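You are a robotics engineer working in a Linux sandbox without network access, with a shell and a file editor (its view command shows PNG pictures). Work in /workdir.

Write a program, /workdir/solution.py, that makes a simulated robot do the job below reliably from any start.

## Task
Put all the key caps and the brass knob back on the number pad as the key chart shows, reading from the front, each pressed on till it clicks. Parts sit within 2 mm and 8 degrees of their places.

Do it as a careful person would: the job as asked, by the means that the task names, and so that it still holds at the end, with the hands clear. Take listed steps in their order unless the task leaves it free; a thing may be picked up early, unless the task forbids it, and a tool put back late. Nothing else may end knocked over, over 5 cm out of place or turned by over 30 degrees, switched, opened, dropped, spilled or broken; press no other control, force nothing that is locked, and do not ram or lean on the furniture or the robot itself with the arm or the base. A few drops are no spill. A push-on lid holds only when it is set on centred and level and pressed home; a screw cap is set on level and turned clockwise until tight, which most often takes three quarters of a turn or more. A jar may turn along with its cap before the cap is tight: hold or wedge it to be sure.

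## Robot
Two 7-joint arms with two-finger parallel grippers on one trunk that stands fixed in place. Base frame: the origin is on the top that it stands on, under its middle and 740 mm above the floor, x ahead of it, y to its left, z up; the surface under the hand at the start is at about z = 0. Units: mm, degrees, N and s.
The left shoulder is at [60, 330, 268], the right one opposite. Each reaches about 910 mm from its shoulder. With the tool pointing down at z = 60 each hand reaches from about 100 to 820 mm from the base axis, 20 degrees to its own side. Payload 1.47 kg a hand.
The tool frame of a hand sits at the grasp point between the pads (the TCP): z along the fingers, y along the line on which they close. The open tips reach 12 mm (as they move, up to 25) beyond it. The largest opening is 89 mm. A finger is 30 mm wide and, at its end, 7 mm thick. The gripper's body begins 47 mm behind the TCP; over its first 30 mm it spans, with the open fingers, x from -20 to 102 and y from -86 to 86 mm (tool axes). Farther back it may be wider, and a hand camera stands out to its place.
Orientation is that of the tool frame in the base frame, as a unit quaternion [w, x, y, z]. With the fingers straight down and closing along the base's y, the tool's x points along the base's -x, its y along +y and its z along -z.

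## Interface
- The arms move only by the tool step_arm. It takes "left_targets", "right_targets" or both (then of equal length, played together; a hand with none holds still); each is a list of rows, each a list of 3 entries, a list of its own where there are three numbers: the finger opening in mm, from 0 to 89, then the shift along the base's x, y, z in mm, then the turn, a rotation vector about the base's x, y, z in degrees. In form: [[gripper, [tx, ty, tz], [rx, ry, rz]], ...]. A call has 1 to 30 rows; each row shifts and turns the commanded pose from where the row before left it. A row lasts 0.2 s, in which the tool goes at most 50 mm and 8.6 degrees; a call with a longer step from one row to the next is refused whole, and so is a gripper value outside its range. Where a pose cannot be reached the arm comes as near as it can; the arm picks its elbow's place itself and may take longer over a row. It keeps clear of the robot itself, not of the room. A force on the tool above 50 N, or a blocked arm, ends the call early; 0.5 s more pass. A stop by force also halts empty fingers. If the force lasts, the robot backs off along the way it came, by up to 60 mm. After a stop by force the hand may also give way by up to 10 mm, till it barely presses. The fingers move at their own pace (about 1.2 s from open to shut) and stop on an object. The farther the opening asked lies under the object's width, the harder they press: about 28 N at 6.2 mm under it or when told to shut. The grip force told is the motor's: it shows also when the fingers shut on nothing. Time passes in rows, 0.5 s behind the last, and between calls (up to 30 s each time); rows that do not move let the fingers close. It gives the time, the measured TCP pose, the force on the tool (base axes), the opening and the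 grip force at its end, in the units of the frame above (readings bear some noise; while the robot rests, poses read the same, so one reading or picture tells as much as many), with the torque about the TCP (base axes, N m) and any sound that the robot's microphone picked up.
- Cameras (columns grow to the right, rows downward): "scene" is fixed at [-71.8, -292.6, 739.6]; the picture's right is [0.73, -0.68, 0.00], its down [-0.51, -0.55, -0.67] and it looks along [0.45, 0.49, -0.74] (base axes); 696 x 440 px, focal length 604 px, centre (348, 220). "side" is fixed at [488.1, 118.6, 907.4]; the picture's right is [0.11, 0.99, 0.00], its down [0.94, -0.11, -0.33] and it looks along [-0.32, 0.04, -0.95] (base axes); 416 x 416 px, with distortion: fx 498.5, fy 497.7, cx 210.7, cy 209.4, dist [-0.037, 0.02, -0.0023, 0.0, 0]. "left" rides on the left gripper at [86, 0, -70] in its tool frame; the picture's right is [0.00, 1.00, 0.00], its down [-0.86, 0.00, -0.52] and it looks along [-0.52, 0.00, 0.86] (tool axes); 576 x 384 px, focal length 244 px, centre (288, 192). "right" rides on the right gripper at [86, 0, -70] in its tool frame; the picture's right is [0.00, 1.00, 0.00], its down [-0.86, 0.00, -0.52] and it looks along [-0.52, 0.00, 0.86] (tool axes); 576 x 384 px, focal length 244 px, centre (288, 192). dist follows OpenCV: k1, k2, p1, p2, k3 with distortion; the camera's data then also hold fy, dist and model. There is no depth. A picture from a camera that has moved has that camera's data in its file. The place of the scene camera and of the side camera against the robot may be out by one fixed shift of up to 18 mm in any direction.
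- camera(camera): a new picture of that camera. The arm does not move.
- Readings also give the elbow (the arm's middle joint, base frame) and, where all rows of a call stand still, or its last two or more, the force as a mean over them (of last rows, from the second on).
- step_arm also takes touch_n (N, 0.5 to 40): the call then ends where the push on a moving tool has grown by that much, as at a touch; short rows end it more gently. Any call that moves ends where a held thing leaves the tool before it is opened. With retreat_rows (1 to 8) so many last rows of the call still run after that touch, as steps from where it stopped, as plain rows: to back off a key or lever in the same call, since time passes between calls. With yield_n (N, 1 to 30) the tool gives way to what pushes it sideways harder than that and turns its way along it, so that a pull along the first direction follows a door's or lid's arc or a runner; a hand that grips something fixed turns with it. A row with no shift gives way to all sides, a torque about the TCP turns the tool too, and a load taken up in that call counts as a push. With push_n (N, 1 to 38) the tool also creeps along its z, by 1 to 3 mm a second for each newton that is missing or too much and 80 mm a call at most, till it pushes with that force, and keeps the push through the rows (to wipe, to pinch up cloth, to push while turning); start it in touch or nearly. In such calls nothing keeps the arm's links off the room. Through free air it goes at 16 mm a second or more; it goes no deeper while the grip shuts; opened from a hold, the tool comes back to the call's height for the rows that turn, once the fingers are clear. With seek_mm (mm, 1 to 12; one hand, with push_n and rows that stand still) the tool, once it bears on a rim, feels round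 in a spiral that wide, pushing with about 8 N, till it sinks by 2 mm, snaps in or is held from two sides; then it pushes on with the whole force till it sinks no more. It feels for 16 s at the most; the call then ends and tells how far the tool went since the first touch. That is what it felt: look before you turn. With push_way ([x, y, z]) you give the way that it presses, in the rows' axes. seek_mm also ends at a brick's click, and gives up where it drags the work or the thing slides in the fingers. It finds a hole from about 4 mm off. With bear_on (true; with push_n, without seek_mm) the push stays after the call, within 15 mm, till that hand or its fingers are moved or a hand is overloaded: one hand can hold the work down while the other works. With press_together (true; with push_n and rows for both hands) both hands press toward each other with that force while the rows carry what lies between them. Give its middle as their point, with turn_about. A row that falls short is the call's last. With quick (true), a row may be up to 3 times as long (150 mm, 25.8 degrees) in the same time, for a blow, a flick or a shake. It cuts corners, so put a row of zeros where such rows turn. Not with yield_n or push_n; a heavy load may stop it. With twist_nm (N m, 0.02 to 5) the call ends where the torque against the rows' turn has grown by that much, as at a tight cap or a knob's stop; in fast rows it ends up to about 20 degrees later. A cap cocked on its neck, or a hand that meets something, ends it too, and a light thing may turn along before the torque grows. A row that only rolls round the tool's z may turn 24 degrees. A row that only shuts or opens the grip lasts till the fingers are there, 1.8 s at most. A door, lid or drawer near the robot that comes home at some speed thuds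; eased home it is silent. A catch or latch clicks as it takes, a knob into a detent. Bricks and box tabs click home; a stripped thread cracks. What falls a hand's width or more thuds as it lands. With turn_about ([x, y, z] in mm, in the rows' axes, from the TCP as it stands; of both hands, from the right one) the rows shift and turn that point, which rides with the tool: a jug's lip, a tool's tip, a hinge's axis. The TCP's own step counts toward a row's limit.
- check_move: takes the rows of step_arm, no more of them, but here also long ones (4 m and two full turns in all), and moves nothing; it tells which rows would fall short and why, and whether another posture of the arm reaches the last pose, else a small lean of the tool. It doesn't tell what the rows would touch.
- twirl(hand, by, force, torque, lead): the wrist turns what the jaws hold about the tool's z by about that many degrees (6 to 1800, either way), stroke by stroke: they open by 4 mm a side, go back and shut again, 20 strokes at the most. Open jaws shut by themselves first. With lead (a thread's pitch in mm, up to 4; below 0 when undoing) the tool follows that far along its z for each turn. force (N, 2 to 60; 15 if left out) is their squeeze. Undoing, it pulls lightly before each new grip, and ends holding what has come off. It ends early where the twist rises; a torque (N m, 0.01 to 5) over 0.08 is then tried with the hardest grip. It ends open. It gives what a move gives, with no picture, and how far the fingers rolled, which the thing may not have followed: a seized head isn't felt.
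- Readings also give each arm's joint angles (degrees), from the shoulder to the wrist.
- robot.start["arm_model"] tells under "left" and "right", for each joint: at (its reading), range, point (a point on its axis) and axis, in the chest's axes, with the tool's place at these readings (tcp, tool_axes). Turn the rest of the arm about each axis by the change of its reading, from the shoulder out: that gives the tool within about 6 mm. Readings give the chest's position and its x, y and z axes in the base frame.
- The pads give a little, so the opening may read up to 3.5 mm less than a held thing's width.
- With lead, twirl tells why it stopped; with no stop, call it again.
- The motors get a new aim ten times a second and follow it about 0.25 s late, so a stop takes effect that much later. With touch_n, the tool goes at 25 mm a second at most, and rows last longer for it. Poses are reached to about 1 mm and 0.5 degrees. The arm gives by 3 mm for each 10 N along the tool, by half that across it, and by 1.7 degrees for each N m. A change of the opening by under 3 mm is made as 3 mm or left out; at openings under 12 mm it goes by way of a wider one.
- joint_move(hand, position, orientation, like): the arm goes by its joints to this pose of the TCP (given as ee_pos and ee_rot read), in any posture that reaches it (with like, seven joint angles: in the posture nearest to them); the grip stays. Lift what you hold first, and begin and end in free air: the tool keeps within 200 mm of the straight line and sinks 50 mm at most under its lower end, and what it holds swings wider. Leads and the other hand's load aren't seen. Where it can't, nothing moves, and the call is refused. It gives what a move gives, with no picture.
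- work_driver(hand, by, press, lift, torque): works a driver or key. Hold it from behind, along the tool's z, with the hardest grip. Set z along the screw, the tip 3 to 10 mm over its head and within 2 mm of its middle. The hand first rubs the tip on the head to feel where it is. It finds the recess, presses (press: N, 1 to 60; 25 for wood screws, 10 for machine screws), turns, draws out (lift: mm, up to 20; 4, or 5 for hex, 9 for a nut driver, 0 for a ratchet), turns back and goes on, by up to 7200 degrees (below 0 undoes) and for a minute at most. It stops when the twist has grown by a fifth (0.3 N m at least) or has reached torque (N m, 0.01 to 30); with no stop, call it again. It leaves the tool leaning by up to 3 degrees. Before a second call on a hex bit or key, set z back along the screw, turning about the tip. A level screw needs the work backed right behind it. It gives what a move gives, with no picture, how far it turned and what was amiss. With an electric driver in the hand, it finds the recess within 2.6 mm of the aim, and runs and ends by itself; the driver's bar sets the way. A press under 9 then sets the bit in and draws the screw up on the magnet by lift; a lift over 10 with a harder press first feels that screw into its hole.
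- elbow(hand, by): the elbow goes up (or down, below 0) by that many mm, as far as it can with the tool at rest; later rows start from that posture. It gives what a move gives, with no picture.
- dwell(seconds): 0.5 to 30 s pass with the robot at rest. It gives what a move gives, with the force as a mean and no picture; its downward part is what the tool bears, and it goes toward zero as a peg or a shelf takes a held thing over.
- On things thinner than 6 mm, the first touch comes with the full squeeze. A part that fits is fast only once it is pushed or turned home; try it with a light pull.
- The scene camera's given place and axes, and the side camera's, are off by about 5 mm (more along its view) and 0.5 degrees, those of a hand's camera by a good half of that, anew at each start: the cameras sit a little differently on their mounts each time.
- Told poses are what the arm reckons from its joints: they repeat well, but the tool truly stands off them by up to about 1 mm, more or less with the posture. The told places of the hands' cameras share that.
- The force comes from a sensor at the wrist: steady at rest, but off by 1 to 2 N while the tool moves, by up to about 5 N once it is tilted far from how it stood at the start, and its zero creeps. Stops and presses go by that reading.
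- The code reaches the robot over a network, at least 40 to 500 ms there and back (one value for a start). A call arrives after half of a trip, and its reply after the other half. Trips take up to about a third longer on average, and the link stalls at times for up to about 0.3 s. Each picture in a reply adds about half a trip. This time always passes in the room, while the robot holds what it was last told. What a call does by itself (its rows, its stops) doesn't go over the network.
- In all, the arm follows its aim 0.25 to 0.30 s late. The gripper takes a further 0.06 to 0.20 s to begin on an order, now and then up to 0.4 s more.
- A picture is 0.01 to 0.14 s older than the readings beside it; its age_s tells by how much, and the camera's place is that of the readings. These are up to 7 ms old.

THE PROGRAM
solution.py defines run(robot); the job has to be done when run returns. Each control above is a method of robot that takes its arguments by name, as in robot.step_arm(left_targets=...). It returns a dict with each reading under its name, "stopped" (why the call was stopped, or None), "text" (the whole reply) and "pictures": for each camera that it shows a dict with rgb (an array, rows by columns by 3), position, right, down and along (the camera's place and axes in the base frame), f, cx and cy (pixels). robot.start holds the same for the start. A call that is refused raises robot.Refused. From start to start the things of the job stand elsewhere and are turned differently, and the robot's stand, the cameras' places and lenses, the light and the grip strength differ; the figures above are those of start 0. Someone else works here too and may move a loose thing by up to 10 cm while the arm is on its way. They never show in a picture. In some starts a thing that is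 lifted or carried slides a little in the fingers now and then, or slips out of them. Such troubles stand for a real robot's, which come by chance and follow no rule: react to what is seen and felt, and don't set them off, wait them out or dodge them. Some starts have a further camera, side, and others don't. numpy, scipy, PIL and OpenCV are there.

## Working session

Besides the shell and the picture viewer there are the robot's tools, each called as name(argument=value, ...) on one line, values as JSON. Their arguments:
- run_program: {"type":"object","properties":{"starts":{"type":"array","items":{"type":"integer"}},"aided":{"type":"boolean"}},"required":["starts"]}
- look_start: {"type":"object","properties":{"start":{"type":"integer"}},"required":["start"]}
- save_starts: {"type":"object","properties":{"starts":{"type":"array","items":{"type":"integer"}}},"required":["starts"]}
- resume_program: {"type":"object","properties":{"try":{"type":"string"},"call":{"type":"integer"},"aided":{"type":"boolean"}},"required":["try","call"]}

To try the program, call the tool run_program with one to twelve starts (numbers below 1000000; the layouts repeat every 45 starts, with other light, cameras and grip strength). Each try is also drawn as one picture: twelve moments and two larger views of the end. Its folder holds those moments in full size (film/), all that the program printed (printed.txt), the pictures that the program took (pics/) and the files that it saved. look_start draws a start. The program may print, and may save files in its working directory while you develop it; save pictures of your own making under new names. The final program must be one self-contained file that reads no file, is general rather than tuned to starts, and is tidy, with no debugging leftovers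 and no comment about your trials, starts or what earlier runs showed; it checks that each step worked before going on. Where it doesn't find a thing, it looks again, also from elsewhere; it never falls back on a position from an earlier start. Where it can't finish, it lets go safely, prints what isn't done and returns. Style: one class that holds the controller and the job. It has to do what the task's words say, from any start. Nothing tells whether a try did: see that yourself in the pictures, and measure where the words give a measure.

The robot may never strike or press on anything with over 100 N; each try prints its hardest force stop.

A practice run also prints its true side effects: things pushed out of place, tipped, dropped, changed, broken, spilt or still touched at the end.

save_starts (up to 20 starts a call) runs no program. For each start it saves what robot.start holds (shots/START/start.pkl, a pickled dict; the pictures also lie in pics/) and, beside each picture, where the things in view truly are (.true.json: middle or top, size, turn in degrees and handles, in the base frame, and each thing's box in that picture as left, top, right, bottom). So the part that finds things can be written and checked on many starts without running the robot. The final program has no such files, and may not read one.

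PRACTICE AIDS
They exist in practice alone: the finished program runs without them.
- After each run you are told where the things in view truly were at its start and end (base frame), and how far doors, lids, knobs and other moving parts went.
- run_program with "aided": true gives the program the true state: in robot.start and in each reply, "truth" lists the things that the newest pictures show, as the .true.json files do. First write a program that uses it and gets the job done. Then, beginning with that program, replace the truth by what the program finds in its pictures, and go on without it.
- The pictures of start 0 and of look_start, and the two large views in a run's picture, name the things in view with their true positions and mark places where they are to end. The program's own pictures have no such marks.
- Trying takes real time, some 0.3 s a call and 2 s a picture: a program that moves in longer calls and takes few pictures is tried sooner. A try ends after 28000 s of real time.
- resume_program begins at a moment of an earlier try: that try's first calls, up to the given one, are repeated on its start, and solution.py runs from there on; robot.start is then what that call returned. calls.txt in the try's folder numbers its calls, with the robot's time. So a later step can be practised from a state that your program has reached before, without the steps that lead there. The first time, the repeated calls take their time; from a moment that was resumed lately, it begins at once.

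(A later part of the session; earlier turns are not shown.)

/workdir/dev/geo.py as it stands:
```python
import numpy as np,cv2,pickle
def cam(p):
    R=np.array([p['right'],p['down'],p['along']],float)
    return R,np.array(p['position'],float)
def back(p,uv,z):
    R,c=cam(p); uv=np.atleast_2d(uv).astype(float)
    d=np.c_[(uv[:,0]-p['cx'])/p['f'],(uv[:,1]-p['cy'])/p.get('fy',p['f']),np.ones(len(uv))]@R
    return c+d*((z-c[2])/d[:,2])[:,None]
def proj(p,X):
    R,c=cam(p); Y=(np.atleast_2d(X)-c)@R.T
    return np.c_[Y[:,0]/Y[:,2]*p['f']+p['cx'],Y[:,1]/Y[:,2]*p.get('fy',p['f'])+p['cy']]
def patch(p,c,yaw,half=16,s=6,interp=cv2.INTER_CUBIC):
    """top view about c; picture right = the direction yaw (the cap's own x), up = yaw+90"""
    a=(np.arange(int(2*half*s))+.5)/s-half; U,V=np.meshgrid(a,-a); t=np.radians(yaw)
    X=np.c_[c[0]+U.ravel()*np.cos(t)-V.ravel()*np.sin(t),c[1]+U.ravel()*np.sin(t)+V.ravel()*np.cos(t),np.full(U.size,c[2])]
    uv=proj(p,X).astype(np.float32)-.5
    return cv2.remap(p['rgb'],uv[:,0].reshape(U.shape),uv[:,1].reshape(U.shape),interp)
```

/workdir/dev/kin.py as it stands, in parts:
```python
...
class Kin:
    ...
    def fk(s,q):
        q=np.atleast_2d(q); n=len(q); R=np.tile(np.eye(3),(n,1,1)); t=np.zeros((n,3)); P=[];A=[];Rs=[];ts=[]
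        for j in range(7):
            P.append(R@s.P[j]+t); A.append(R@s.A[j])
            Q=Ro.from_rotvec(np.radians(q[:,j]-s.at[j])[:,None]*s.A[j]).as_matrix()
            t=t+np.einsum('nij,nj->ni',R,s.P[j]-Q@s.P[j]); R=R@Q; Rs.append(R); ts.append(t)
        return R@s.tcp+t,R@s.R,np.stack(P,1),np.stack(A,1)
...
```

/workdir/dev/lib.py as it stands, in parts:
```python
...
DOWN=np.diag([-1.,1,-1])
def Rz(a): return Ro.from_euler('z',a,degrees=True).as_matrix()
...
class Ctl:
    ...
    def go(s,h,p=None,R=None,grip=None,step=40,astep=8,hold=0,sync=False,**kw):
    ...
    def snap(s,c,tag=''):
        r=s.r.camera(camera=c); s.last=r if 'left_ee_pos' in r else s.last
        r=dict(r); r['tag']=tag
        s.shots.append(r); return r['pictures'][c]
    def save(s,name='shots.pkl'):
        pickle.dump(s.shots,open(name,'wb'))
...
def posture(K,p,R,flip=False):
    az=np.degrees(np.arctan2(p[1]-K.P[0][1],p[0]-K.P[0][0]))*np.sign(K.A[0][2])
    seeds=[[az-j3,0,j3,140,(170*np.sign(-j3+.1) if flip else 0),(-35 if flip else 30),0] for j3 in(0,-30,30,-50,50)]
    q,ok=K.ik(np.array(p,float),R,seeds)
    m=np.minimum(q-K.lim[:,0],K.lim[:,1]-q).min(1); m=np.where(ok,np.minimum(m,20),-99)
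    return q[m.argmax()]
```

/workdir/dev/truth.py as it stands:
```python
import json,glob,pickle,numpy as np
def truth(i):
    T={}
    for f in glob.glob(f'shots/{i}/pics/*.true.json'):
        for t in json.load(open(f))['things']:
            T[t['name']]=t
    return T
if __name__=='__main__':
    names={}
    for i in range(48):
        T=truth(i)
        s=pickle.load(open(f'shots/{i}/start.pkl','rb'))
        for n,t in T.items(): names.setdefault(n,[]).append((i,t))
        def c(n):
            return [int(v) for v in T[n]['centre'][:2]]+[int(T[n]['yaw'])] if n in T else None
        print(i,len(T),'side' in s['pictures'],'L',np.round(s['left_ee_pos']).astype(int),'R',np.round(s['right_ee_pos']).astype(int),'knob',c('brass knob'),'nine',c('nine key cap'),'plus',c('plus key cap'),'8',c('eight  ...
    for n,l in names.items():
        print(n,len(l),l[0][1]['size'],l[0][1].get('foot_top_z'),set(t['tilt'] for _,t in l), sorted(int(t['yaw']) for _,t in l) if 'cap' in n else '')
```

View /workdir/dev/a.png

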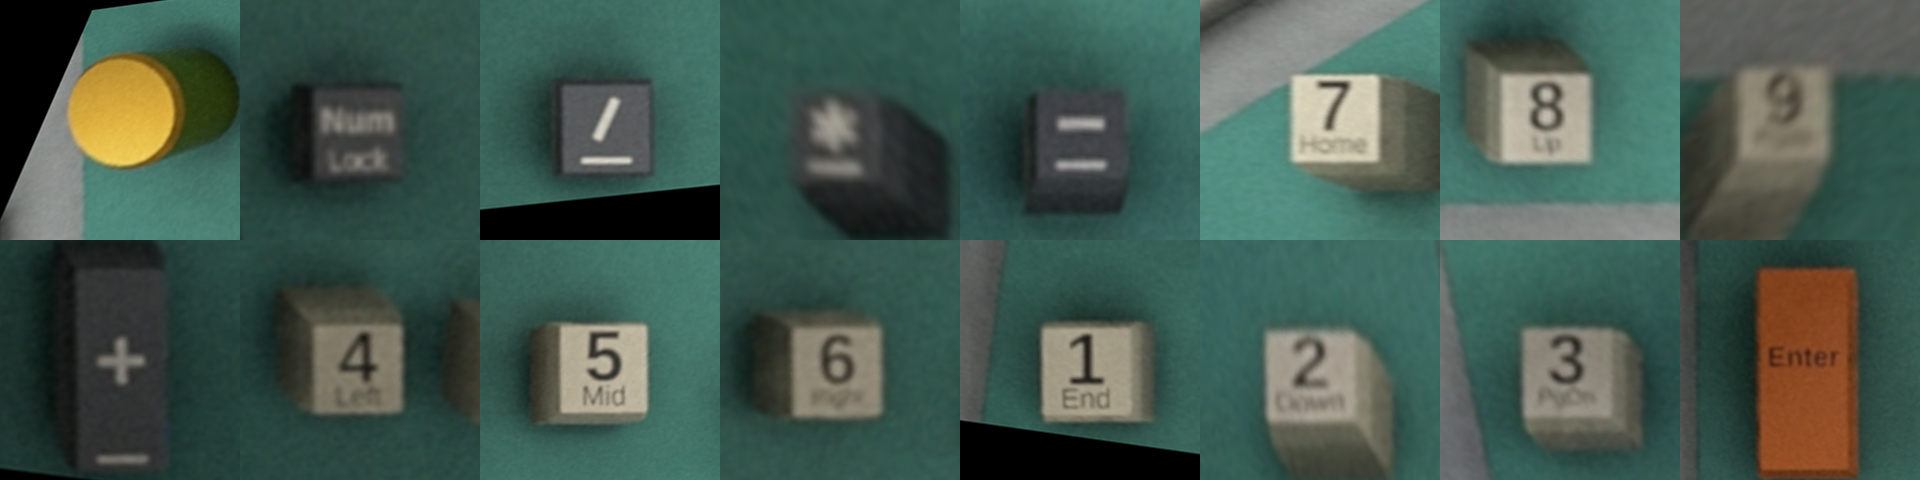

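View /workdir/dev/b.png

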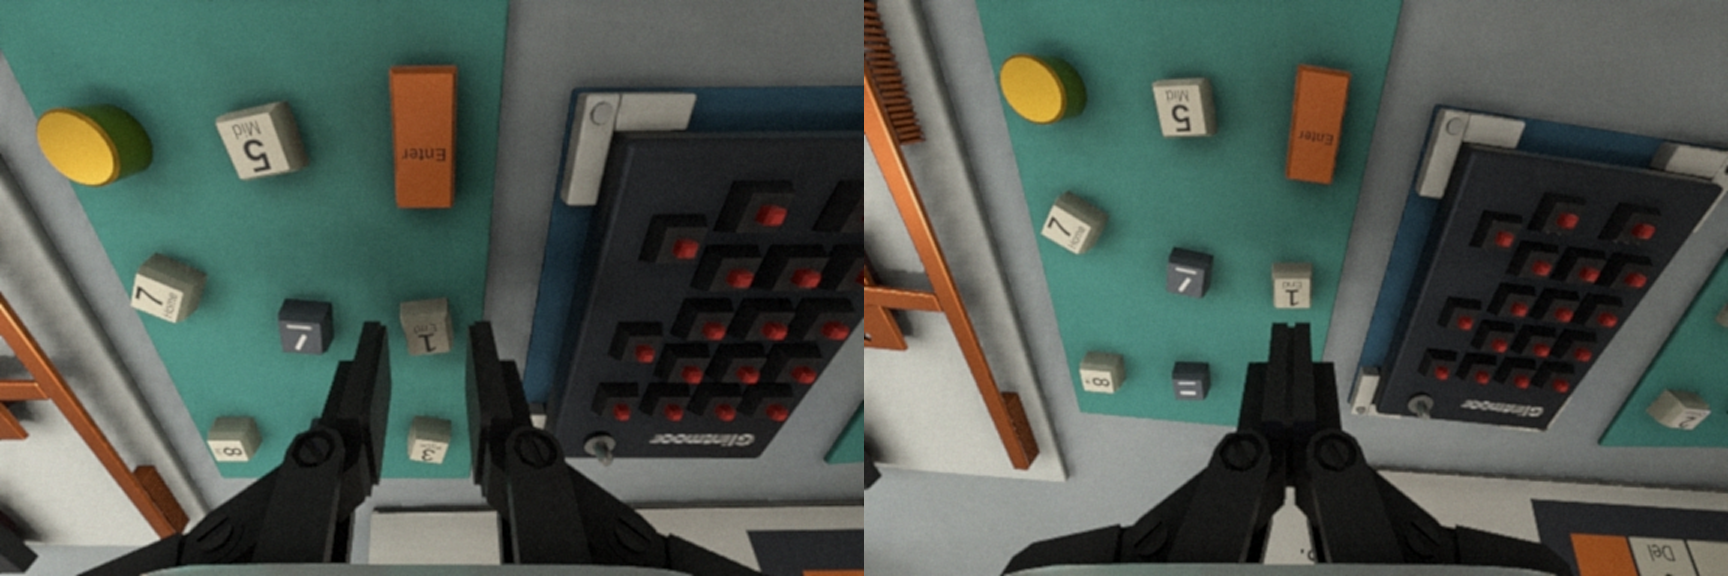

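```bash
cd /workdir && fc-list 2>/dev/null | head -5; cat > dev/ba.py <<'E'
import sys; sys.path.insert(0,'dev')
from geo import *
from lib import q2R,Rz
from scipy.optimize import least_squares
from scipy.spatial.transform import Rotation as Ro
U=19.05
GRID={'lock':(0,0),'divide':(0,1),'times':(0,2),'minus':(0,3),'seven':(1,0),'eight':(1,1),'nine':(1,2),'plus':(1.5,3),'four':(2,0),'five':(2,1),'six':(2,2),'one':(3,0),'two':(3,1),'three':(3,2),'enter':(3.5,3),'zero':(4,.5),'dot':(4,2)}
G=np.array([[(2-r)*U,(1.5-c)*U] for r,c in GRID.values()])
def reds(p):
    im=cv2.GaussianBlur(p['rgb'].astype(np.float32),(0,0),0.6); r,g,b=im[...,0],im[...,1],im[...,2]
    red=r-np.maximum(g,b)
    m=(red>18)&(g<0.62*r)&(g-b<0.3*red)
    n,l,st,c=cv2.connectedComponentsWithStats(m.astype(np.uint8)); out=[]
    for i in range(1,n):
        if 6<st[i,4]<500:
            x,y,w,h=st[i,:4]; sl=np.s_[max(y-2,0):y+h+2,max(x-2,0):x+w+2]; v=red[sl]; t=np.percentile(red[l==i],90)
            w=np.clip((v/t-0.25)/0.3,0,1); ys,xs=np.mgrid[sl[0].start:sl[0].start+v.shape[0],sl[1].start:sl[1].start+v.shape[1]]
            out.append([(xs*w).sum()/w.sum()+.5,(ys*w).sum()/w.sum()+.5])
    return np.array(out).reshape(-1,2)
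def fix(p,x):
    R,c=cam(p); q=dict(p); R2=Ro.from_rotvec(np.radians(x[3:6])).as_matrix()@R
    q['position']=c+R.T@x[:3]; q['right'],q['down'],q['along']=R2; return q
def stems(pad,z): return np.c_[G@Rz(pad[2])[:2,:2].T+pad[:2],np.full(17,z)]
def solve(P,pad,z=26.5,free_z=False):
    obs=[]
    for p in P:
        d=reds(p)
        if not len(d): continue
        W=back(p,d,z); D=np.linalg.norm(W[:,None]-stems(pad,z)[None],axis=2); ok=D.min(1)<6
        if ok.sum()>5: obs.append((p,d[ok],D.argmin(1)[ok]))
    def res(x): return np.concatenate([(proj(fix(p,x),stems(x[6:9],z+x[9]*free_z)[k])-d).ravel() for p,d,k in obs]+[x[:3]/10,x[3:6],x[9:]/10])
    r=least_squares(res,np.r_[np.zeros(6),pad,0],loss='soft_l1',f_scale=.5)
    return r.x,obs,np.sqrt(np.mean(r.fun**2))
if __name__=='__main__':
    np.set_printoptions(suppress=True,precision=2,linewidth=150)
    A=[s['pictures']['left'] for s in pickle.load(open('runs/007_start0/shots.pkl','rb'))]
    B=[s['pictures']['left'] for s in pickle.load(open('runs/005_start0/shots.pkl','rb')) if 'left' in s['pictures']]
    for P in(A,B[:8],A+B):
        for fz in(0,1):
            x,obs,e=solve(P,np.array([311,126.5,-4.7]),free_z=fz); print(len(obs),x,e)
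    x,obs,e=solve(A,np.array([311,126.5,-4.7]))
    for p,d,k in obs: print(p['position'],len(d),(back(fix(p,x),d,26.5)-stems(x[6:9],26.5)[k]).mean(0),(back(fix(p,x),d,26.5)-stems(x[6:9],26.5)[k]).std(0))
E
python3 dev/ba.py
```

```text
18 [  1.06   1.84   1.18  -0.21   0.3   -0.01 312.62 127.27  -4.89   0.  ] 0.7204816879938429
18 [  1.06   1.03   2.52  -0.21   0.3   -0.01 312.62 127.26  -4.89  -1.57] 0.7213780442232697
8 [  1.77   2.26   1.07  -0.31   0.47  -0.12 312.71 127.48  -5.06   0.  ] 0.27576136335409396
8 [  1.97   2.53   0.53  -0.27   0.49  -0.19 312.92 127.64  -5.13   0.65] 0.22874684113635674
27 [  1.22   2.14   1.19  -0.27   0.36   0.01 312.72 127.18  -4.91   0.  ] 0.5996995118011105
27 [  1.34   2.37   0.66  -0.25   0.38  -0.02 312.79 127.26  -4.94   0.58] 0.5902298427340452
[244.5 123.5 229.1] 17 [ 0.08 -0.02  0.  ] [0.11 0.1  0.  ]
[244.4 123.7 159.5] 16 [-0.11  0.19  0.  ] [0.12 0.13 0.  ]
[203.9 123.5 159.3] 13 [-0.06  0.12  0.  ] [0.22 0.24 0.  ]
[264.5 123.8 134.7] 15 [-0.09 -0.09  0.  ] [0.12 0.07 0.  ]
[243.8 -12.2 179.8] 17 [-0.08 -0.03  0.  ] [0.08 0.42 0.  ]
[244.2 -11.9 139.1] 9 [-0.5  -0.22 -0.  ] [0.11 0.72 0.  ]
[194.  -11.4 138.9] 15 [-0.   -0.28  0.  ] [0.33 0.85 0.  ]
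[230.1  34.7 119.3] 16 [ 0.24 -0.04  0.  ] [0.21 0.91 0.  ]
[230.1  22.8 149.3] 17 [ 0.18 -0.04  0.  ] [0.06 0.12 0.  ]
[230.1  22.3 109.7] 15 [-0.08 -0.23  0.  ] [0.13 0.19 0.  ]
[226.4 144.2 127.5] 13 [0.1  0.02 0.  ] [0.28 0.44 0.  ]
[226.7 143.9 123.4] 13 [ 0.22 -0.02  0.  ] [0.37 0.44 0.  ]
[250.3 184.  169.4] 16 [-0.08  0.09  0.  ] [0.2  0.35 0.  ]
[254.4  35.9 160.7] 7 [-0.09 -0.2   0.  ] [0.05 0.05 0.  ]
[261.   46.3 162.7] 7 [ 0.06 -0.14  0.  ] [0.09 0.16 0.  ]
[259.7  46.3 163.7] 7 [0.08 0.16 0.  ] [0.18 0.24 0.  ]
[259.2  46.  163.9] 7 [ 0.1  -0.15  0.  ] [0.24 0.4  0.  ]
[259.   45.8 164.7] 7 [0.23 0.01 0.  ] [0.42 0.63 0.  ]
```

```bash
cd /workdir && cat > dev/edgefit.py <<'E'
import sys; sys.path.insert(0,'dev')
from ba import *
from truth import truth
from scipy.optimize import minimize
from scipy.ndimage import map_coordinates
def edgefit(p,c,yaw,wu=14.7,wv=14.7,free=False):
    s=6;half=24
    im=cv2.GaussianBlur(patch(p,c,yaw,half,s).astype(np.float32),(0,0),1.5); im=np.log(im+10)
    gx=cv2.Sobel(im,-1,1,0); gy=cv2.Sobel(im,-1,0,1); gx=np.sqrt((gx**2).sum(2)); gy=np.sqrt((gy**2).sum(2))
    t=np.linspace(-.42,.42,30)
    def score(x):
        a,b=(wu+x[3],wv+x[4]) if free else (wu,wv); th=np.radians(x[2]); tot=0
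        for g,u,v in((gx,a/2+0*t,b*t),(gx,-a/2+0*t,b*t),(gy,a*t,b/2+0*t),(gy,a*t,-b/2+0*t)):
            Uu=x[0]+u*np.cos(th)-v*np.sin(th); V=x[1]+u*np.sin(th)+v*np.cos(th)
            tot+=np.log(map_coordinates(g,[(half-V)*s-.5,(half+Uu)*s-.5],order=1).mean())
        return -tot
    n=5 if free else 3
    x0=min((np.r_[a,b,0,0,0][:n] for a in np.arange(-1.5,1.6,.5) for b in np.arange(-1.5,1.6,.5)),key=score)
    r=minimize(score,x0,method='Nelder-Mead',options=dict(initial_simplex=x0+np.r_[np.zeros((1,n)),np.eye(n)*.4],xatol=.01,fatol=1e-4))
    x=r.x; return c+Rz(yaw)@[x[0],x[1],0],yaw+x[2],x[3:]
if __name__=='__main__':
    np.set_printoptions(suppress=True,precision=2,linewidth=150)
    X=np.array([1.22,2.14,1.19,-0.27,0.36,0.01]); T=truth(0)
    P=[fix(s['pictures']['left'],X) for s in pickle.load(open('runs/007_start0/shots.pkl','rb'))]
    for n in ['one','five','divide','minus','three','eight','seven','enter']:
        t=T[n+' key cap']; c=np.array(t['centre'][:2]+[16.]); out=[]
        for p in P[:10]:
            uv=proj(p,c)[0]; d=np.linalg.norm(c-p['position'])
            if 40<uv[0]<540 and 30<uv[1]<215 and d<200:
                a,y,w=edgefit(p,c,t['yaw'],wv=33.7 if n=='enter' else 14.7,free=True); out.append(np.r_[a[:2],y,w])
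        print(n,c,t['yaw'],len(out),np.median(out,0),np.std(out,0))
E
python3 dev/edgefit.py
```

```text
one [316.  26.  16.] -87.0 6 [315.71  25.6  -87.     0.47   0.3 ] [0.32 0.57 0.15 0.16 0.17]
five [246. -14.  16.] -85.0 5 [246.17 -14.67 -85.     0.97   0.3 ] [0.75 0.36 0.   0.35 0.21]
divide [312. -20.  16.] -101.0 4 [ 311.75  -20.14 -101.     -0.12   -0.11] [0.47 0.29 0.   0.35 0.4 ]
minus [378. -26.  16.] -90.0 1 [378.08 -26.25 -90.01   0.64  -1.37] [0. 0. 0. 0. 0.]
three [382.  20.  16.] -107.0 1 [ 381.43   19.56 -107.      0.3     0.3 ] [0. 0. 0. 0. 0.]
eight [374. -72.  16.] -5.0 1 [373.55 -71.46  -5.     0.47   0.47] [0. 0. 0. 0. 0.]
seven [291. -65.  16.] 145.0 4 [290.8  -63.81 145.     0.47   0.47] [0.24 0.35 0.01 0.12 0.29]
enter [250.  31.  16.] -95.0 7 [250.49  31.33 -95.     0.63   0.3 ] [0.45 0.42 0.15 0.23 0.51]/workdir/dev/edgefit.py:15: RuntimeWarning: divide by zero encountered in log
  tot+=np.log(map_coordinates(g,[(half-V)*s-.5,(half+Uu)*s-.5],order=1).mean())
```

```bash
cd /workdir && cat >> dev/lib.py <<'E'
np.set_printoptions(suppress=True,precision=2,linewidth=200)
def tr(rep,name):
    for t in rep.get('truth',[]):
        if t['name'].startswith(name): return t['centre'],t['yaw'],t['tilt'],t['foot_top_z']
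E
cat > solution.py <<'E'
import sys,os
sys.path.insert(0,'/workdir/dev')
from lib import *
from kin import Kin
def run(robot):
    c=Ctl(robot); h='left'; K=Kin(robot.start,h)
    c.go('right',[400,-300,320])
    c.go(h,[330,200,220],grip=26)
    p=np.array([330,115,160.]); R=Rz(-5)@DOWN
    c.jm(h,p,R,posture(K,p,R))
    c.go(h,[315.9,25.9,70],Rz(3)@DOWN); c.snap(h)
    c.go(h,[315.9,25.9,42]); c.go(h,[315.9,25.9,37],step=2)
    for i in range(3):
        e=np.array([315.9,25.9,37])-c.last['left_ee_pos']; c.go(h,c.pos[h]+e)
    c.snap(h); print(tr(c.shots[-1],'one'))
    c.go(h,grip=8,hold=2); c.snap(h); print(tr(c.shots[-1],'one'))
    c.go(h,[315.9,25.9,80]); c.snap(h); print(tr(c.shots[-1],'one'))
    T=np.array([296.16,157.3,0])
    c.go(h,T+[0,0,80],Rz(-4.9)@DOWN); c.go(h,T+[0,0,65],step=5)
    for i in range(2):
        e=T+[0,0,65]-c.last['left_ee_pos']; c.go(h,c.pos[h]+e)
    c.snap(h); print(tr(c.shots[-1],'one'))
    for i in range(22):
        r=c.go(h,c.pos[h]+[0,0,-.7],hold=2)
        if r['left_wrist_force'][2]>25: break
    c.snap(h); print(tr(c.shots[-1],'one'))
    c.go(h,c.pos[h]+[0,0,4]); c.go(h,grip=22,hold=2); c.go(h,T+[0,0,85]); c.snap(h); print(tr(c.shots[-1],'one'))
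    c.save()
E
```

```text
(no output)
```

run_program(starts=[0], aided=true)

```text
start 0: the program ran to its end; ended at 55 s after 47 calls; force stops 0; side effects: none; picture: runs/008_start0/film.png
truly, at the start (base frame, mm): brass knob middle [242.0, -60.0, 12.0], turned 85.0 degrees; lock key cap middle [316.0, 332.0, 10.0], turned -98.0 degrees; divide key cap middle [312.0, -20.0, 10.0], turned -101.0 degrees; times key cap middle [384.0, 289.0, 10.0], turned -88.0 degrees; minus key cap middle [378.0, -26.0, 10.0], turned -90.0 degrees; seven key cap middle [291.0, -65.0, 10.0], turned 145.0 degrees; eight key cap middle [374.0, -72.0, 10.0], turned -5.0 degrees; nine key cap middle [382.0, 335.0, 10.0], turned 2.0 degrees; plus key cap middle [250.0, 330.0, 10.0], turned -88.0 degrees; four key cap middle [252.0, 284.0, 10.0], turned -82.0 degrees; five key cap middle [246.0, -14.0, 10.0], turned -85.0 degrees; six key cap middle [318.0, 287.0, 10.0], turned -76.0 degrees; one key cap middle [316.0, 26.0, 10.0], turned -87.0 degrees; two key cap middle [386.0, 243.0, 10.0], turned -96.0 degrees; three key cap middle [382.0, 20.0, 10.0], turned -107.0 degrees; enter key cap middle [250.0, 31.0, 10.0], turned -95.0 degrees
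truly, at the end (base frame, mm): brass knob middle [242.0, -60.0, 12.0], turned 85.0 degrees; lock key cap middle [316.0, 332.0, 10.0], turned -98.0 degrees; divide key cap middle [312.0, -20.0, 10.0], turned -101.0 degrees; times key cap middle [384.0, 289.0, 10.0], turned -88.0 degrees; minus key cap middle [378.0, -26.0, 10.0], turned -90.0 degrees; seven key cap middle [291.0, -65.0, 10.0], turned 145.0 degrees; eight key cap middle [374.0, -72.0, 10.0], turned -5.0 degrees; nine key cap middle [382.0, 335.0, 10.0], turned 2.0 degrees; plus key cap middle [250.0, 330.0, 10.0], turned -88.0 degrees; four key cap middle [252.0, 284.0, 10.0], turned -82.0 degrees; five key cap middle [246.0, -14.0, 10.0], turned -85.0 degrees; six key cap middle [318.0, 287.0, 10.0], turned -76.0 degrees; one key cap middle [297.0, 157.0, 31.0], turned -95.0 degrees; two key cap middle [386.0, 243.0, 10.0], turned -96.0 degrees; three key cap middle [382.0, 20.0, 10.0], turned -107.0 degrees; enter key cap middle [250.0, 31.0, 10.0], turned -95.0 degrees
op 16.0 21.3 q [36, -14, 0, 164, 0, 30, -148] 
t 33.9 l cmd [295.8 156.9  60.6] at [296.3, 157.5, 60.1] F [0.1, -0.2, 0.1] op 16.0 21.2 q [36, -14, 0, 164, 0, 29, -148] 
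t 35.0 l cmd [295.8 156.9  59.9] at [296.3, 157.5, 60.1] F [0.1, -0.1, 0.1] op 16.0 21.2 q [36, -14, 0, 164, 0, 29, -148] 
t 36.2 l cmd [295.8 156.9  59.2] at [296.3, 157.5, 59.2] F [0.2, -0.2, 0.4] op 16.0 21.0 q [36, -14, 0, 164, 0, 29, -148] 
t 37.4 l cmd [295.8 156.9  58.5] at [296.5, 157.4, 59.1] F [-0.2, 0.3, 2.7] op 16.0 21.1 q [36, -14, 0, 164, 0, 29, -148] 
t 38.6 l cmd [295.8 156.9  57.8] at [296.5, 157.4, 59.1] F [-0.3, 0.3, 2.7] op 16.0 21.2 q [36, -14, 0, 164, 0, 29, -148] 
t 39.7 l cmd [295.8 156.9  57.1] at [296.6, 157.3, 59.0] F [-1.6, 1.3, 5.8] op 16.0 20.7 q [36, -14, 0, 164, 0, 29, -148] 
t 40.9 l cmd [295.8 156.9  56.4] at [296.6, 157.3, 58.9] F [-2.8, 2.1, 8.6] op 16.0 21.0 q [36, -14, 0, 164, 0, 29, -148] 
t 42.1 l cmd [295.8 156.9  55.7] at [296.6, 157.3, 58.9] F [-2.8, 2.1, 8.6] op 16.0 20.8 q [36, -14, 0, 164, 0, 29, -148] 
t 43.2 l cmd [295.8 156.9  55. ] at [296.4, 157.2, 58.1] F [-3.2, 2.3, 9.4] op 16.0 20.6 q [36, -13, 0, 164, 0, 29, -148] ['heard: snap']
t 44.4 l cmd [295.8 156.9  54.3] at [296.4, 157.2, 58.0] F [-4.1, 2.7, 11.9] op 16.0 20.6 q [36, -13, 0, 164, 0, 29, -148] 
t 45.6 l cmd [295.8 156.9  53.6] at [296.4, 157.2, 58.0] F [-4.0, 2.8, 11.8] op 16.0 21.1 q [36, -13, 0, 164, 0, 29, -148] 
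t 46.8 l cmd [295.8 156.9  52.9] at [296.5, 157.1, 58.0] F [-5.1, 3.5, 14.8] op 16.0 20.8 q [36, -13, 0, 164, 0, 29, -148] 
t 47.9 l cmd [295.8 156.9  52.2] at [296.5, 157.1, 58.0] F [-5.9, 4.2, 17.6] op 16.0 20.8 q [36, -13, 0, 164, 0, 29, -148] 
t 49.1 l cmd [295.8 156.9  51.5] at [296.5, 157.1, 58.0] F [-5.9, 4.1, 17.4] op 16.0 20.7 q [36, -13, 0, 164, 0, 29, -148] 
t 50.3 l cmd [295.8 156.9  50.8] at [296.7, 156.9, 58.0] F [-6.8, 4.6, 20.0] op 16.0 21.4 q [36, -13, 0, 164, 0, 29, -148] 
t 51.5 l cmd [295.8 156.9  50.1] at [296.9, 156.5, 58.1] F [-7.2, 5.0, 22.4] op 16.0 20.8 q [36, -13, 0, 164, 0, 29, -148] 
([297.0, 157.0, 31.0], -95.0, 0, [25.0, 37.0])
t 52.3 l cmd [295.8 156.9  54.1] at [296.8, 156.6, 58.1] F [-2.7, 1.4, 10.8] op 16.4 21.0 q [36, -13, 0, 164, 0, 29, -148] 
t 54.1 l cmd [295.8 156.9  54.1] at [296.6, 156.7, 58.2] F [0.1, -0.1, 0.2] op 22.0 0.0 q [36, -13, 0, 164, 0, 29, -148] 
t 54.9 l cmd [296.2 157.3  85. ] at [295.8, 157.8, 84.9] F [0.1, -0.4, -0.1] op 22.0 0.2 q [36, -19, 0, 163, 0, 36, -148] 
([297.0, 157.0, 31.0], -95.0, 0, [25.0, 37.0])
```

```bash
cd /workdir && d=$(ls -d runs/*/ | tail -1); cut -c1-220 $d/printed.txt | sed 's/ q \[[^]]*\]//' | head -34
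```

```text
t 2.8 r cmd [ 400. -300.  320.] at [399.9, -299.8, 319.9] F [0.0, -0.1, 0.1] op 88.8 0.0 
t 4.3 l cmd [330. 200. 220.] at [329.9, 199.0, 220.1] F [-0.1, 0.0, 0.1] op 25.6 0.1 
t 11.1 l cmd [330. 115. 160.] at [330.0, 115.1, 159.2] F [0.1, 0.1, 0.1] op 25.6 0.0 
t 12.4 l cmd [315.9  25.9  70. ] at [316.3, 25.1, 69.4] F [0.2, -0.3, -0.1] op 25.6 0.2 
t 13.3 l cmd [315.9  25.9  42. ] at [316.4, 25.2, 41.9] F [0.0, -0.2, 0.3] op 25.6 0.1 
t 14.5 l cmd [315.9  25.9  37. ] at [315.9, 25.4, 36.9] F [0.0, 0.0, 0.0] op 25.6 0.1 
t 15.3 l cmd [315.9  26.4  37.1] at [316.0, 26.2, 37.1] F [0.1, -0.4, 0.2] op 25.6 0.2 
t 16.0 l cmd [315.8  26.1  37. ] at [315.7, 26.1, 36.9] F [0.1, 0.0, 0.0] op 25.6 0.1 
t 16.8 l cmd [316.   25.9  37.1] at [315.8, 26.1, 36.9] F [0.0, -0.2, 0.0] op 25.6 0.1 
([316.0, 26.0, 10.0], -87.0, 0, [4.0, 16.0])
t 18.7 l cmd [316.   25.9  37.1] at [315.7, 26.1, 36.9] F [0.1, 0.0, 0.0] op 16.0 21.1 
([316.0, 26.0, 10.0], -87.0, 0, [4.0, 16.0])
t 19.7 l cmd [315.9  25.9  80. ] at [316.0, 26.2, 79.9] F [0.1, -0.1, -0.4] op 16.0 21.2 
([316.0, 26.0, 53.0], -87.0, 0, [47.0, 59.0])
t 21.9 l cmd [296.2 157.3  80. ] at [296.8, 157.1, 79.5] F [-0.1, -0.2, 0.1] op 16.0 20.3 
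t 23.2 l cmd [296.2 157.3  65. ] at [297.3, 156.7, 65.4] F [0.1, -0.1, 0.1] op 16.0 21.2 
t 24.8 l cmd [295.  157.9  64.6] at [295.4, 158.3, 64.1] F [0.0, -0.2, 0.1] op 16.0 20.9 
t 25.6 l cmd [295.8 156.9  65.5] at [296.3, 157.4, 65.4] F [0.0, -0.1, 0.0] op 16.0 21.2 
([297.0, 157.0, 39.0], -95.0, 0, [32.0, 45.0])
t 26.8 l cmd [295.8 156.9  64.8] at [296.2, 157.5, 65.4] F [0.0, -0.1, -0.1] op 16.0 20.8 
t 28.0 l cmd [295.8 156.9  64.1] at [296.4, 157.5, 64.2] F [0.1, -0.2, -0.1] op 16.0 21.1 
t 29.1 l cmd [295.8 156.9  63.4] at [296.1, 157.4, 63.3] F [-0.1, -0.1, 0.2] op 16.0 20.9 
t 30.3 l cmd [295.8 156.9  62.7] at [296.2, 157.7, 62.2] F [0.1, 0.0, 0.2] op 16.0 20.7 
t 31.5 l cmd [295.8 156.9  62. ] at [296.2, 157.6, 62.3] F [0.2, -0.1, 0.1] op 16.0 21.1 
t 32.7 l cmd [295.8 156.9  61.3] at [296.1, 157.5, 61.0] F [0.0, -0.2, 0.1] op 16.0 21.3 
t 33.9 l cmd [295.8 156.9  60.6] at [296.3, 157.5, 60.1] F [0.1, -0.2, 0.1] op 16.0 21.2 
t 35.0 l cmd [295.8 156.9  59.9] at [296.3, 157.5, 60.1] F [0.1, -0.1, 0.1] op 16.0 21.2 
t 36.2 l cmd [295.8 156.9  59.2] at [296.3, 157.5, 59.2] F [0.2, -0.2, 0.4] op 16.0 21.0 
t 37.4 l cmd [295.8 156.9  58.5] at [296.5, 157.4, 59.1] F [-0.2, 0.3, 2.7] op 16.0 21.1 
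t 38.6 l cmd [295.8 156.9  57.8] at [296.5, 157.4, 59.1] F [-0.3, 0.3, 2.7] op 16.0 21.2 
t 39.7 l cmd [295.8 156.9  57.1] at [296.6, 157.3, 59.0] F [-1.6, 1.3, 5.8] op 16.0 20.7 
t 40.9 l cmd [295.8 156.9  56.4] at [296.6, 157.3, 58.9] F [-2.8, 2.1, 8.6] op 16.0 21.0 
t 42.1 l cmd [295.8 156.9  55.7] at [296.6, 157.3, 58.9] F [-2.8, 2.1, 8.6] op 16.0 20.8 
t 43.2 l cmd [295.8 156.9  55. ] at [296.4, 157.2, 58.1] F [-3.2, 2.3, 9.4] op 16.0 20.6 ['heard: snap']
```

```bash
cd /workdir && cat > solution.py <<'E'
import sys,os
sys.path.insert(0,'/workdir/dev')
from lib import *
from kin import Kin
def run(robot):
    c=Ctl(robot); h='left'; K=Kin(robot.start,h)
    say=c.say; c.say=lambda h:None
    c.go('right',[400,-300,320])
    c.go(h,[330,200,220],grip=26)
    p=np.array([330,115,160.]); R=Rz(-5)@DOWN
    c.jm(h,p,R,posture(K,p,R))
    c.go(h,[315.9,25.9,70],Rz(3)@DOWN)
    c.go(h,[315.9,25.9,42]); c.go(h,[315.9,25.9,38],step=2)
    c.go(h,grip=8,hold=2); say(h)
    c.go(h,[315.9,25.9,80]); c.snap(h); print(tr(c.shots[-1],'one'))
    T=np.array([296.16,157.3,0])
    c.go(h,T+[0,0,80],Rz(-4.9)@DOWN); c.go(h,T+[0,0,66],step=5); c.snap(h)
    for ax in (0,1):
      for d in (-3,-2.5,-2,-1.5,-1,-.5,0,.5,1,1.5,2,2.5,3):
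        o=np.zeros(3); o[ax]=d
        c.go(h,T+o+[0,0,66],hold=1); a=np.array(c.last['left_ee_pos'])-T
        r=c.go(h,T+o+[0,0,58],step=.6,touch_n=1.5); b=np.array(r['left_ee_pos'])-T
        print(ax,d,'from',a,'to',b,'F',r['left_wrist_force'],r['left_opening'],'snap' in r['text'])
        c.go(h,c.pos[h]*[1,1,0]+[0,0,66])
    c.snap(h); print(tr(c.shots[-1],'one'))
    c.save()
E
```

```text
(no output)
```

run_program(starts=[0], aided=true)

```text
start 0: the program ran to its end; ended at 126 s after 91 calls; force stops 0; side effects: np one is still touched; picture: runs/009_start0/film.png
truly, at the start (base frame, mm): brass knob middle [242.0, -60.0, 12.0], turned 85.0 degrees; lock key cap middle [316.0, 332.0, 10.0], turned -98.0 degrees; divide key cap middle [312.0, -20.0, 10.0], turned -101.0 degrees; times key cap middle [384.0, 289.0, 10.0], turned -88.0 degrees; minus key cap middle [378.0, -26.0, 10.0], turned -90.0 degrees; seven key cap middle [291.0, -65.0, 10.0], turned 145.0 degrees; eight key cap middle [374.0, -72.0, 10.0], turned -5.0 degrees; nine key cap middle [382.0, 335.0, 10.0], turned 2.0 degrees; plus key cap middle [250.0, 330.0, 10.0], turned -88.0 degrees; four key cap middle [252.0, 284.0, 10.0], turned -82.0 degrees; five key cap middle [246.0, -14.0, 10.0], turned -85.0 degrees; six key cap middle [318.0, 287.0, 10.0], turned -76.0 degrees; one key cap middle [316.0, 26.0, 10.0], turned -87.0 degrees; two key cap middle [386.0, 243.0, 10.0], turned -96.0 degrees; three key cap middle [382.0, 20.0, 10.0], turned -107.0 degrees; enter key cap middle [250.0, 31.0, 10.0], turned -95.0 degrees
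truly, at the end (base frame, mm): brass knob middle [242.0, -60.0, 12.0], turned 85.0 degrees; lock key cap middle [316.0, 332.0, 10.0], turned -98.0 degrees; divide key cap middle [312.0, -20.0, 10.0], turned -101.0 degrees; times key cap middle [384.0, 289.0, 10.0], turned -88.0 degrees; minus key cap middle [378.0, -26.0, 10.0], turned -90.0 degrees; seven key cap middle [291.0, -65.0, 10.0], turned 145.0 degrees; eight key cap middle [374.0, -72.0, 10.0], turned -5.0 degrees; nine key cap middle [382.0, 335.0, 10.0], turned 2.0 degrees; plus key cap middle [250.0, 330.0, 10.0], turned -88.0 degrees; four key cap middle [252.0, 284.0, 10.0], turned -82.0 degrees; five key cap middle [246.0, -14.0, 10.0], turned -85.0 degrees; six key cap middle [318.0, 287.0, 10.0], turned -76.0 degrees; one key cap middle [296.0, 160.0, 38.0], turned -95.0 degrees; two key cap middle [386.0, 243.0, 10.0], turned -96.0 degrees; three key cap middle [382.0, 20.0, 10.0], turned -107.0 degrees; enter key cap middle [250.0, 31.0, 10.0], turned -95.0 degrees
t 16.0 l cmd [315.9  25.9  38. ] at [316.0, 25.9, 37.8] F [-0.1, 0.0, -0.1] op 15.6 20.1 q [42, 8, 7, 144, -2, 27, -125] 
([316.0, 25.0, 53.0], -87.0, 0, [47.0, 59.0])
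0 -3 from [-2.56  0.3  65.9 ] to [-2.46  0.2  63.2 ] F [0.0, 0.0, 0.1] 15.6 False
0 -2.5 from [-2.36  0.3  65.9 ] to [-2.26  0.1  63.3 ] F [0.0, -0.1, 0.1] 15.6 False
0 -2 from [-2.36  0.2  65.9 ] to [-2.46  0.   63.2 ] F [0.3, 0.0, 0.1] 15.6 False
0 -1.5 from [-2.26  0.1  66.1 ] to [-1.26 -0.6  62.2 ] F [0.4, -0.2, 0.2] 15.6 False
0 -1 from [-1.06  0.6  66.5 ] to [-0.46  0.2  60.4 ] F [1.0, -0.6, -0.4] 15.6 False
0 -0.5 from [-0.76  0.3  66.3 ] to [-0.56  0.2  60.2 ] F [0.2, -0.2, 1.0] 15.6 False
0 0 from [-0.56  0.1  66.  ] to [-0.26  0.2  59.9 ] F [0.2, -0.2, 1.1] 15.6 False
0 0.5 from [ 0.44 -0.5  66.  ] to [ 0.14 -0.2  60.8 ] F [-0.1, -0.2, 0.3] 15.6 False
0 1 from [ 1.24 -0.1  66.  ] to [ 0.94  0.   62.3 ] F [-0.1, -0.2, 0.4] 15.6 False
0 1.5 from [ 0.84  0.   66.  ] to [ 1.74 -0.2  63.1 ] F [-0.1, -0.1, 0.3] 15.6 False
0 2 from [ 1.64 -0.5  66.2 ] to [ 2.04 -0.3  63.2 ] F [0.1, -0.1, 1.5] 15.6 False
0 2.5 from [ 2.24  0.8  66.3 ] to [ 2.44  0.2  63.2 ] F [0.2, -0.3, 0.7] 15.6 False
0 3 from [ 2.64  0.6  65.7 ] to [ 3.24 -0.2  63.3 ] F [0.0, 0.0, 0.6] 15.6 False
1 -3 from [-0.46 -2.1  65.7 ] to [ 0.34 -2.3  63.3 ] F [-0.1, -0.1, 0.6] 15.6 False
1 -2.5 from [-0.06 -2.4  66.2 ] to [ 0.04 -2.5  63.2 ] F [0.0, 0.0, 1.1] 15.6 False
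1 -2 from [-0.26 -2.2  66.1 ] to [-0.16 -2.3  63.4 ] F [0.1, -0.1, 0.7] 15.6 False
1 -1.5 from [ 0.44 -1.5  65.7 ] to [-0.16 -0.9  61.7 ] F [0.1, 0.3, 0.4] 15.6 False
1 -1 from [ 0.04 -0.7  66.2 ] to [ 0.54 -0.7  61.1 ] F [0.0, 0.6, 0.6] 15.6 False
1 -0.5 from [-0.36 -1.6  65.6 ] to [-0.16 -0.7  62.1 ] F [0.1, 0.3, 0.3] 15.2 False
1 0 from [-0.06 -1.3  66.6 ] to [-0.36 -0.7  61.  ] F [0.4, 0.0, 0.6] 15.2 False
1 0.5 from [ 0.14  0.2  65.8 ] to [ 0.14  0.3  60.3 ] F [0.1, -0.7, 0.5] 15.2 False
1 1 from [ 0.04  1.7  66.2 ] to [ 0.04  1.1  61.  ] F [0.3, -0.5, 0.7] 15.2 False
1 1.5 from [ 0.04  1.2  66.  ] to [ 0.04  1.1  60.6 ] F [0.5, -0.6, 0.1] 15.2 False
1 2 from [-0.36  2.7  66.4 ] to [ 0.24  2.3  62.4 ] F [0.0, -0.4, 0.8] 15.2 False
1 2.5 from [-0.06  2.5  66.  ] to [-0.36  2.5  62.6 ] F [-0.2, -0.4, 0.6] 15.2 False
1 3 from [ 0.44  3.   65.6 ] to [ 0.94  2.7  63.  ] F [-0.2, -0.3, 0.7] 15.2 False
([296.0, 160.0, 38.0], -95.0, 0, [32.0, 44.0])
```

```bash
cd /workdir && d=$(ls -d runs/*/ | tail -1); cut -c1-220 $d/printed.txt | sed 's/ q \[[^]]*\]//' | head -9
```

```text
t 16.0 l cmd [315.9  25.9  38. ] at [316.0, 25.9, 37.8] F [-0.1, 0.0, -0.1] op 15.6 20.1 
([316.0, 25.0, 53.0], -87.0, 0, [47.0, 59.0])
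0 -3 from [-2.56  0.3  65.9 ] to [-2.46  0.2  63.2 ] F [0.0, 0.0, 0.1] 15.6 False
0 -2.5 from [-2.36  0.3  65.9 ] to [-2.26  0.1  63.3 ] F [0.0, -0.1, 0.1] 15.6 False
0 -2 from [-2.36  0.2  65.9 ] to [-2.46  0.   63.2 ] F [0.3, 0.0, 0.1] 15.6 False
0 -1.5 from [-2.26  0.1  66.1 ] to [-1.26 -0.6  62.2 ] F [0.4, -0.2, 0.2] 15.6 False
0 -1 from [-1.06  0.6  66.5 ] to [-0.46  0.2  60.4 ] F [1.0, -0.6, -0.4] 15.6 False
0 -0.5 from [-0.76  0.3  66.3 ] to [-0.56  0.2  60.2 ] F [0.2, -0.2, 1.0] 15.6 False
0 0 from [-0.56  0.1  66.  ] to [-0.26  0.2  59.9 ] F [0.2, -0.2, 1.1] 15.6 False
```

```bash
cd /workdir && cat > dev/body.py <<'E'
import sys; sys.path.insert(0,'dev')
from geo import *
from kin import Kin
from scipy.spatial.transform import Rotation as Ro
# link, from, to (arm straight up, from the shoulder), radius
LINKS=[(0,(0,0,-250),(0,0,-40),50),(0,(0,0,0),(0,20,0),52),(1,(0,0,0),(0,85,0),50),(1,(0,85,0),(0,85,60),48),(1,(0,85,70),(0,0,130),48),(1,(0,0,130),(0,0,190),48),
 (2,(0,0,190),(52,0,293),48),(2,(52,0,293),(52,-10,293),48),(3,(52,0,293),(52,-75,293),46),(3,(52,-75,293),(-25,-70,350),45),(3,(-25,-70,350),(-25,0,420),45),(3,(-25,0,420),(-25,0,470),42),
 (4,(-25,0,470),(-25,50,560),40),(4,(-25,50,560),(-25,50,636),38),(5,(-25,50,636),(-25,0,636),40),(5,(-25,0,636),(-101,0,690),38),(5,(-101,0,630),(-101,0,730),40)]
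def frames(K,q):
    out=[];R=np.eye(3);t=np.zeros(3)
    for j in range(7):
        Q=Ro.from_rotvec(np.radians(q[j]-K.at[j])*K.A[j]).as_matrix(); t=t+R@(K.P[j]-Q@K.P[j]); R=R@Q; out.append((R,t))
    return out
def linkframes(K,q):
    F0=frames(K,np.zeros(7)); F=frames(K,q); S=K.P[0]
    return [(R@R0.T, R@R0.T@(S-t0)+t) for (R0,t0),(R,t) in zip(F0,F)]
def draw(p,K,q,links=LINKS,sc=1):
    im=cv2.resize(p['rgb'][:,:,::-1],None,fx=sc,fy=sc,interpolation=cv2.INTER_CUBIC); L=linkframes(K,q)
    cols=[(255,0,0),(0,160,0),(0,0,255),(200,0,200),(0,160,255),(255,160,0),(0,0,0)]
    for l in range(7):
        m=np.zeros(im.shape[:2],np.uint8)
        for j,a,b,r in links:
            if j!=l: continue
            for s in np.linspace(0,1,15):
                X=L[j][0]@(np.array(a)*(1-s)+np.array(b)*s)+L[j][1]; d=(X-p['position'])@p['along']
                if d>r*1.5: cv2.circle(m,tuple((proj(p,X)[0]*sc).astype(int)),int(r*p['f']/d*sc),1,-1)
        cv2.drawContours(im,cv2.findContours(m,cv2.RETR_LIST,cv2.CHAIN_APPROX_NONE)[0],-1,cols[l],1)
    return im
if __name__=='__main__':
    C=[]
    for i in range(48):
        s=pickle.load(open(f'shots/{i}/start.pkl','rb')); K=Kin(s,'left'); P=K.fk(K.at)[2][0]
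        for c in('scene','side'):
            p=s['pictures'].get(c)
            if p is None: continue
            uv=proj(p,P[[0,3,5]]); H,W=p['rgb'].shape[:2]
            if (uv>45).all() and (uv<[W-45,H-45]).all(): C.append((i,c,p,K))
    print([c[:2] for c in C])
    ims=[]
    for i,c,p,K in C[:6]:
        im=draw(p,K,K.at); o=np.zeros((440,696,3),np.uint8); o[:min(440,im.shape[0]),:min(696,im.shape[1])]=im[:440,:696]; ims.append(o)
    while len(ims)<6: ims.append(ims[0]*0)
    cv2.imwrite('dev/a.png',np.vstack([np.hstack(ims[:3]),np.hstack(ims[3:])]))
E
python3 dev/body.py
```

```text
[(11, 'scene'), (24, 'side'), (31, 'scene')]
```

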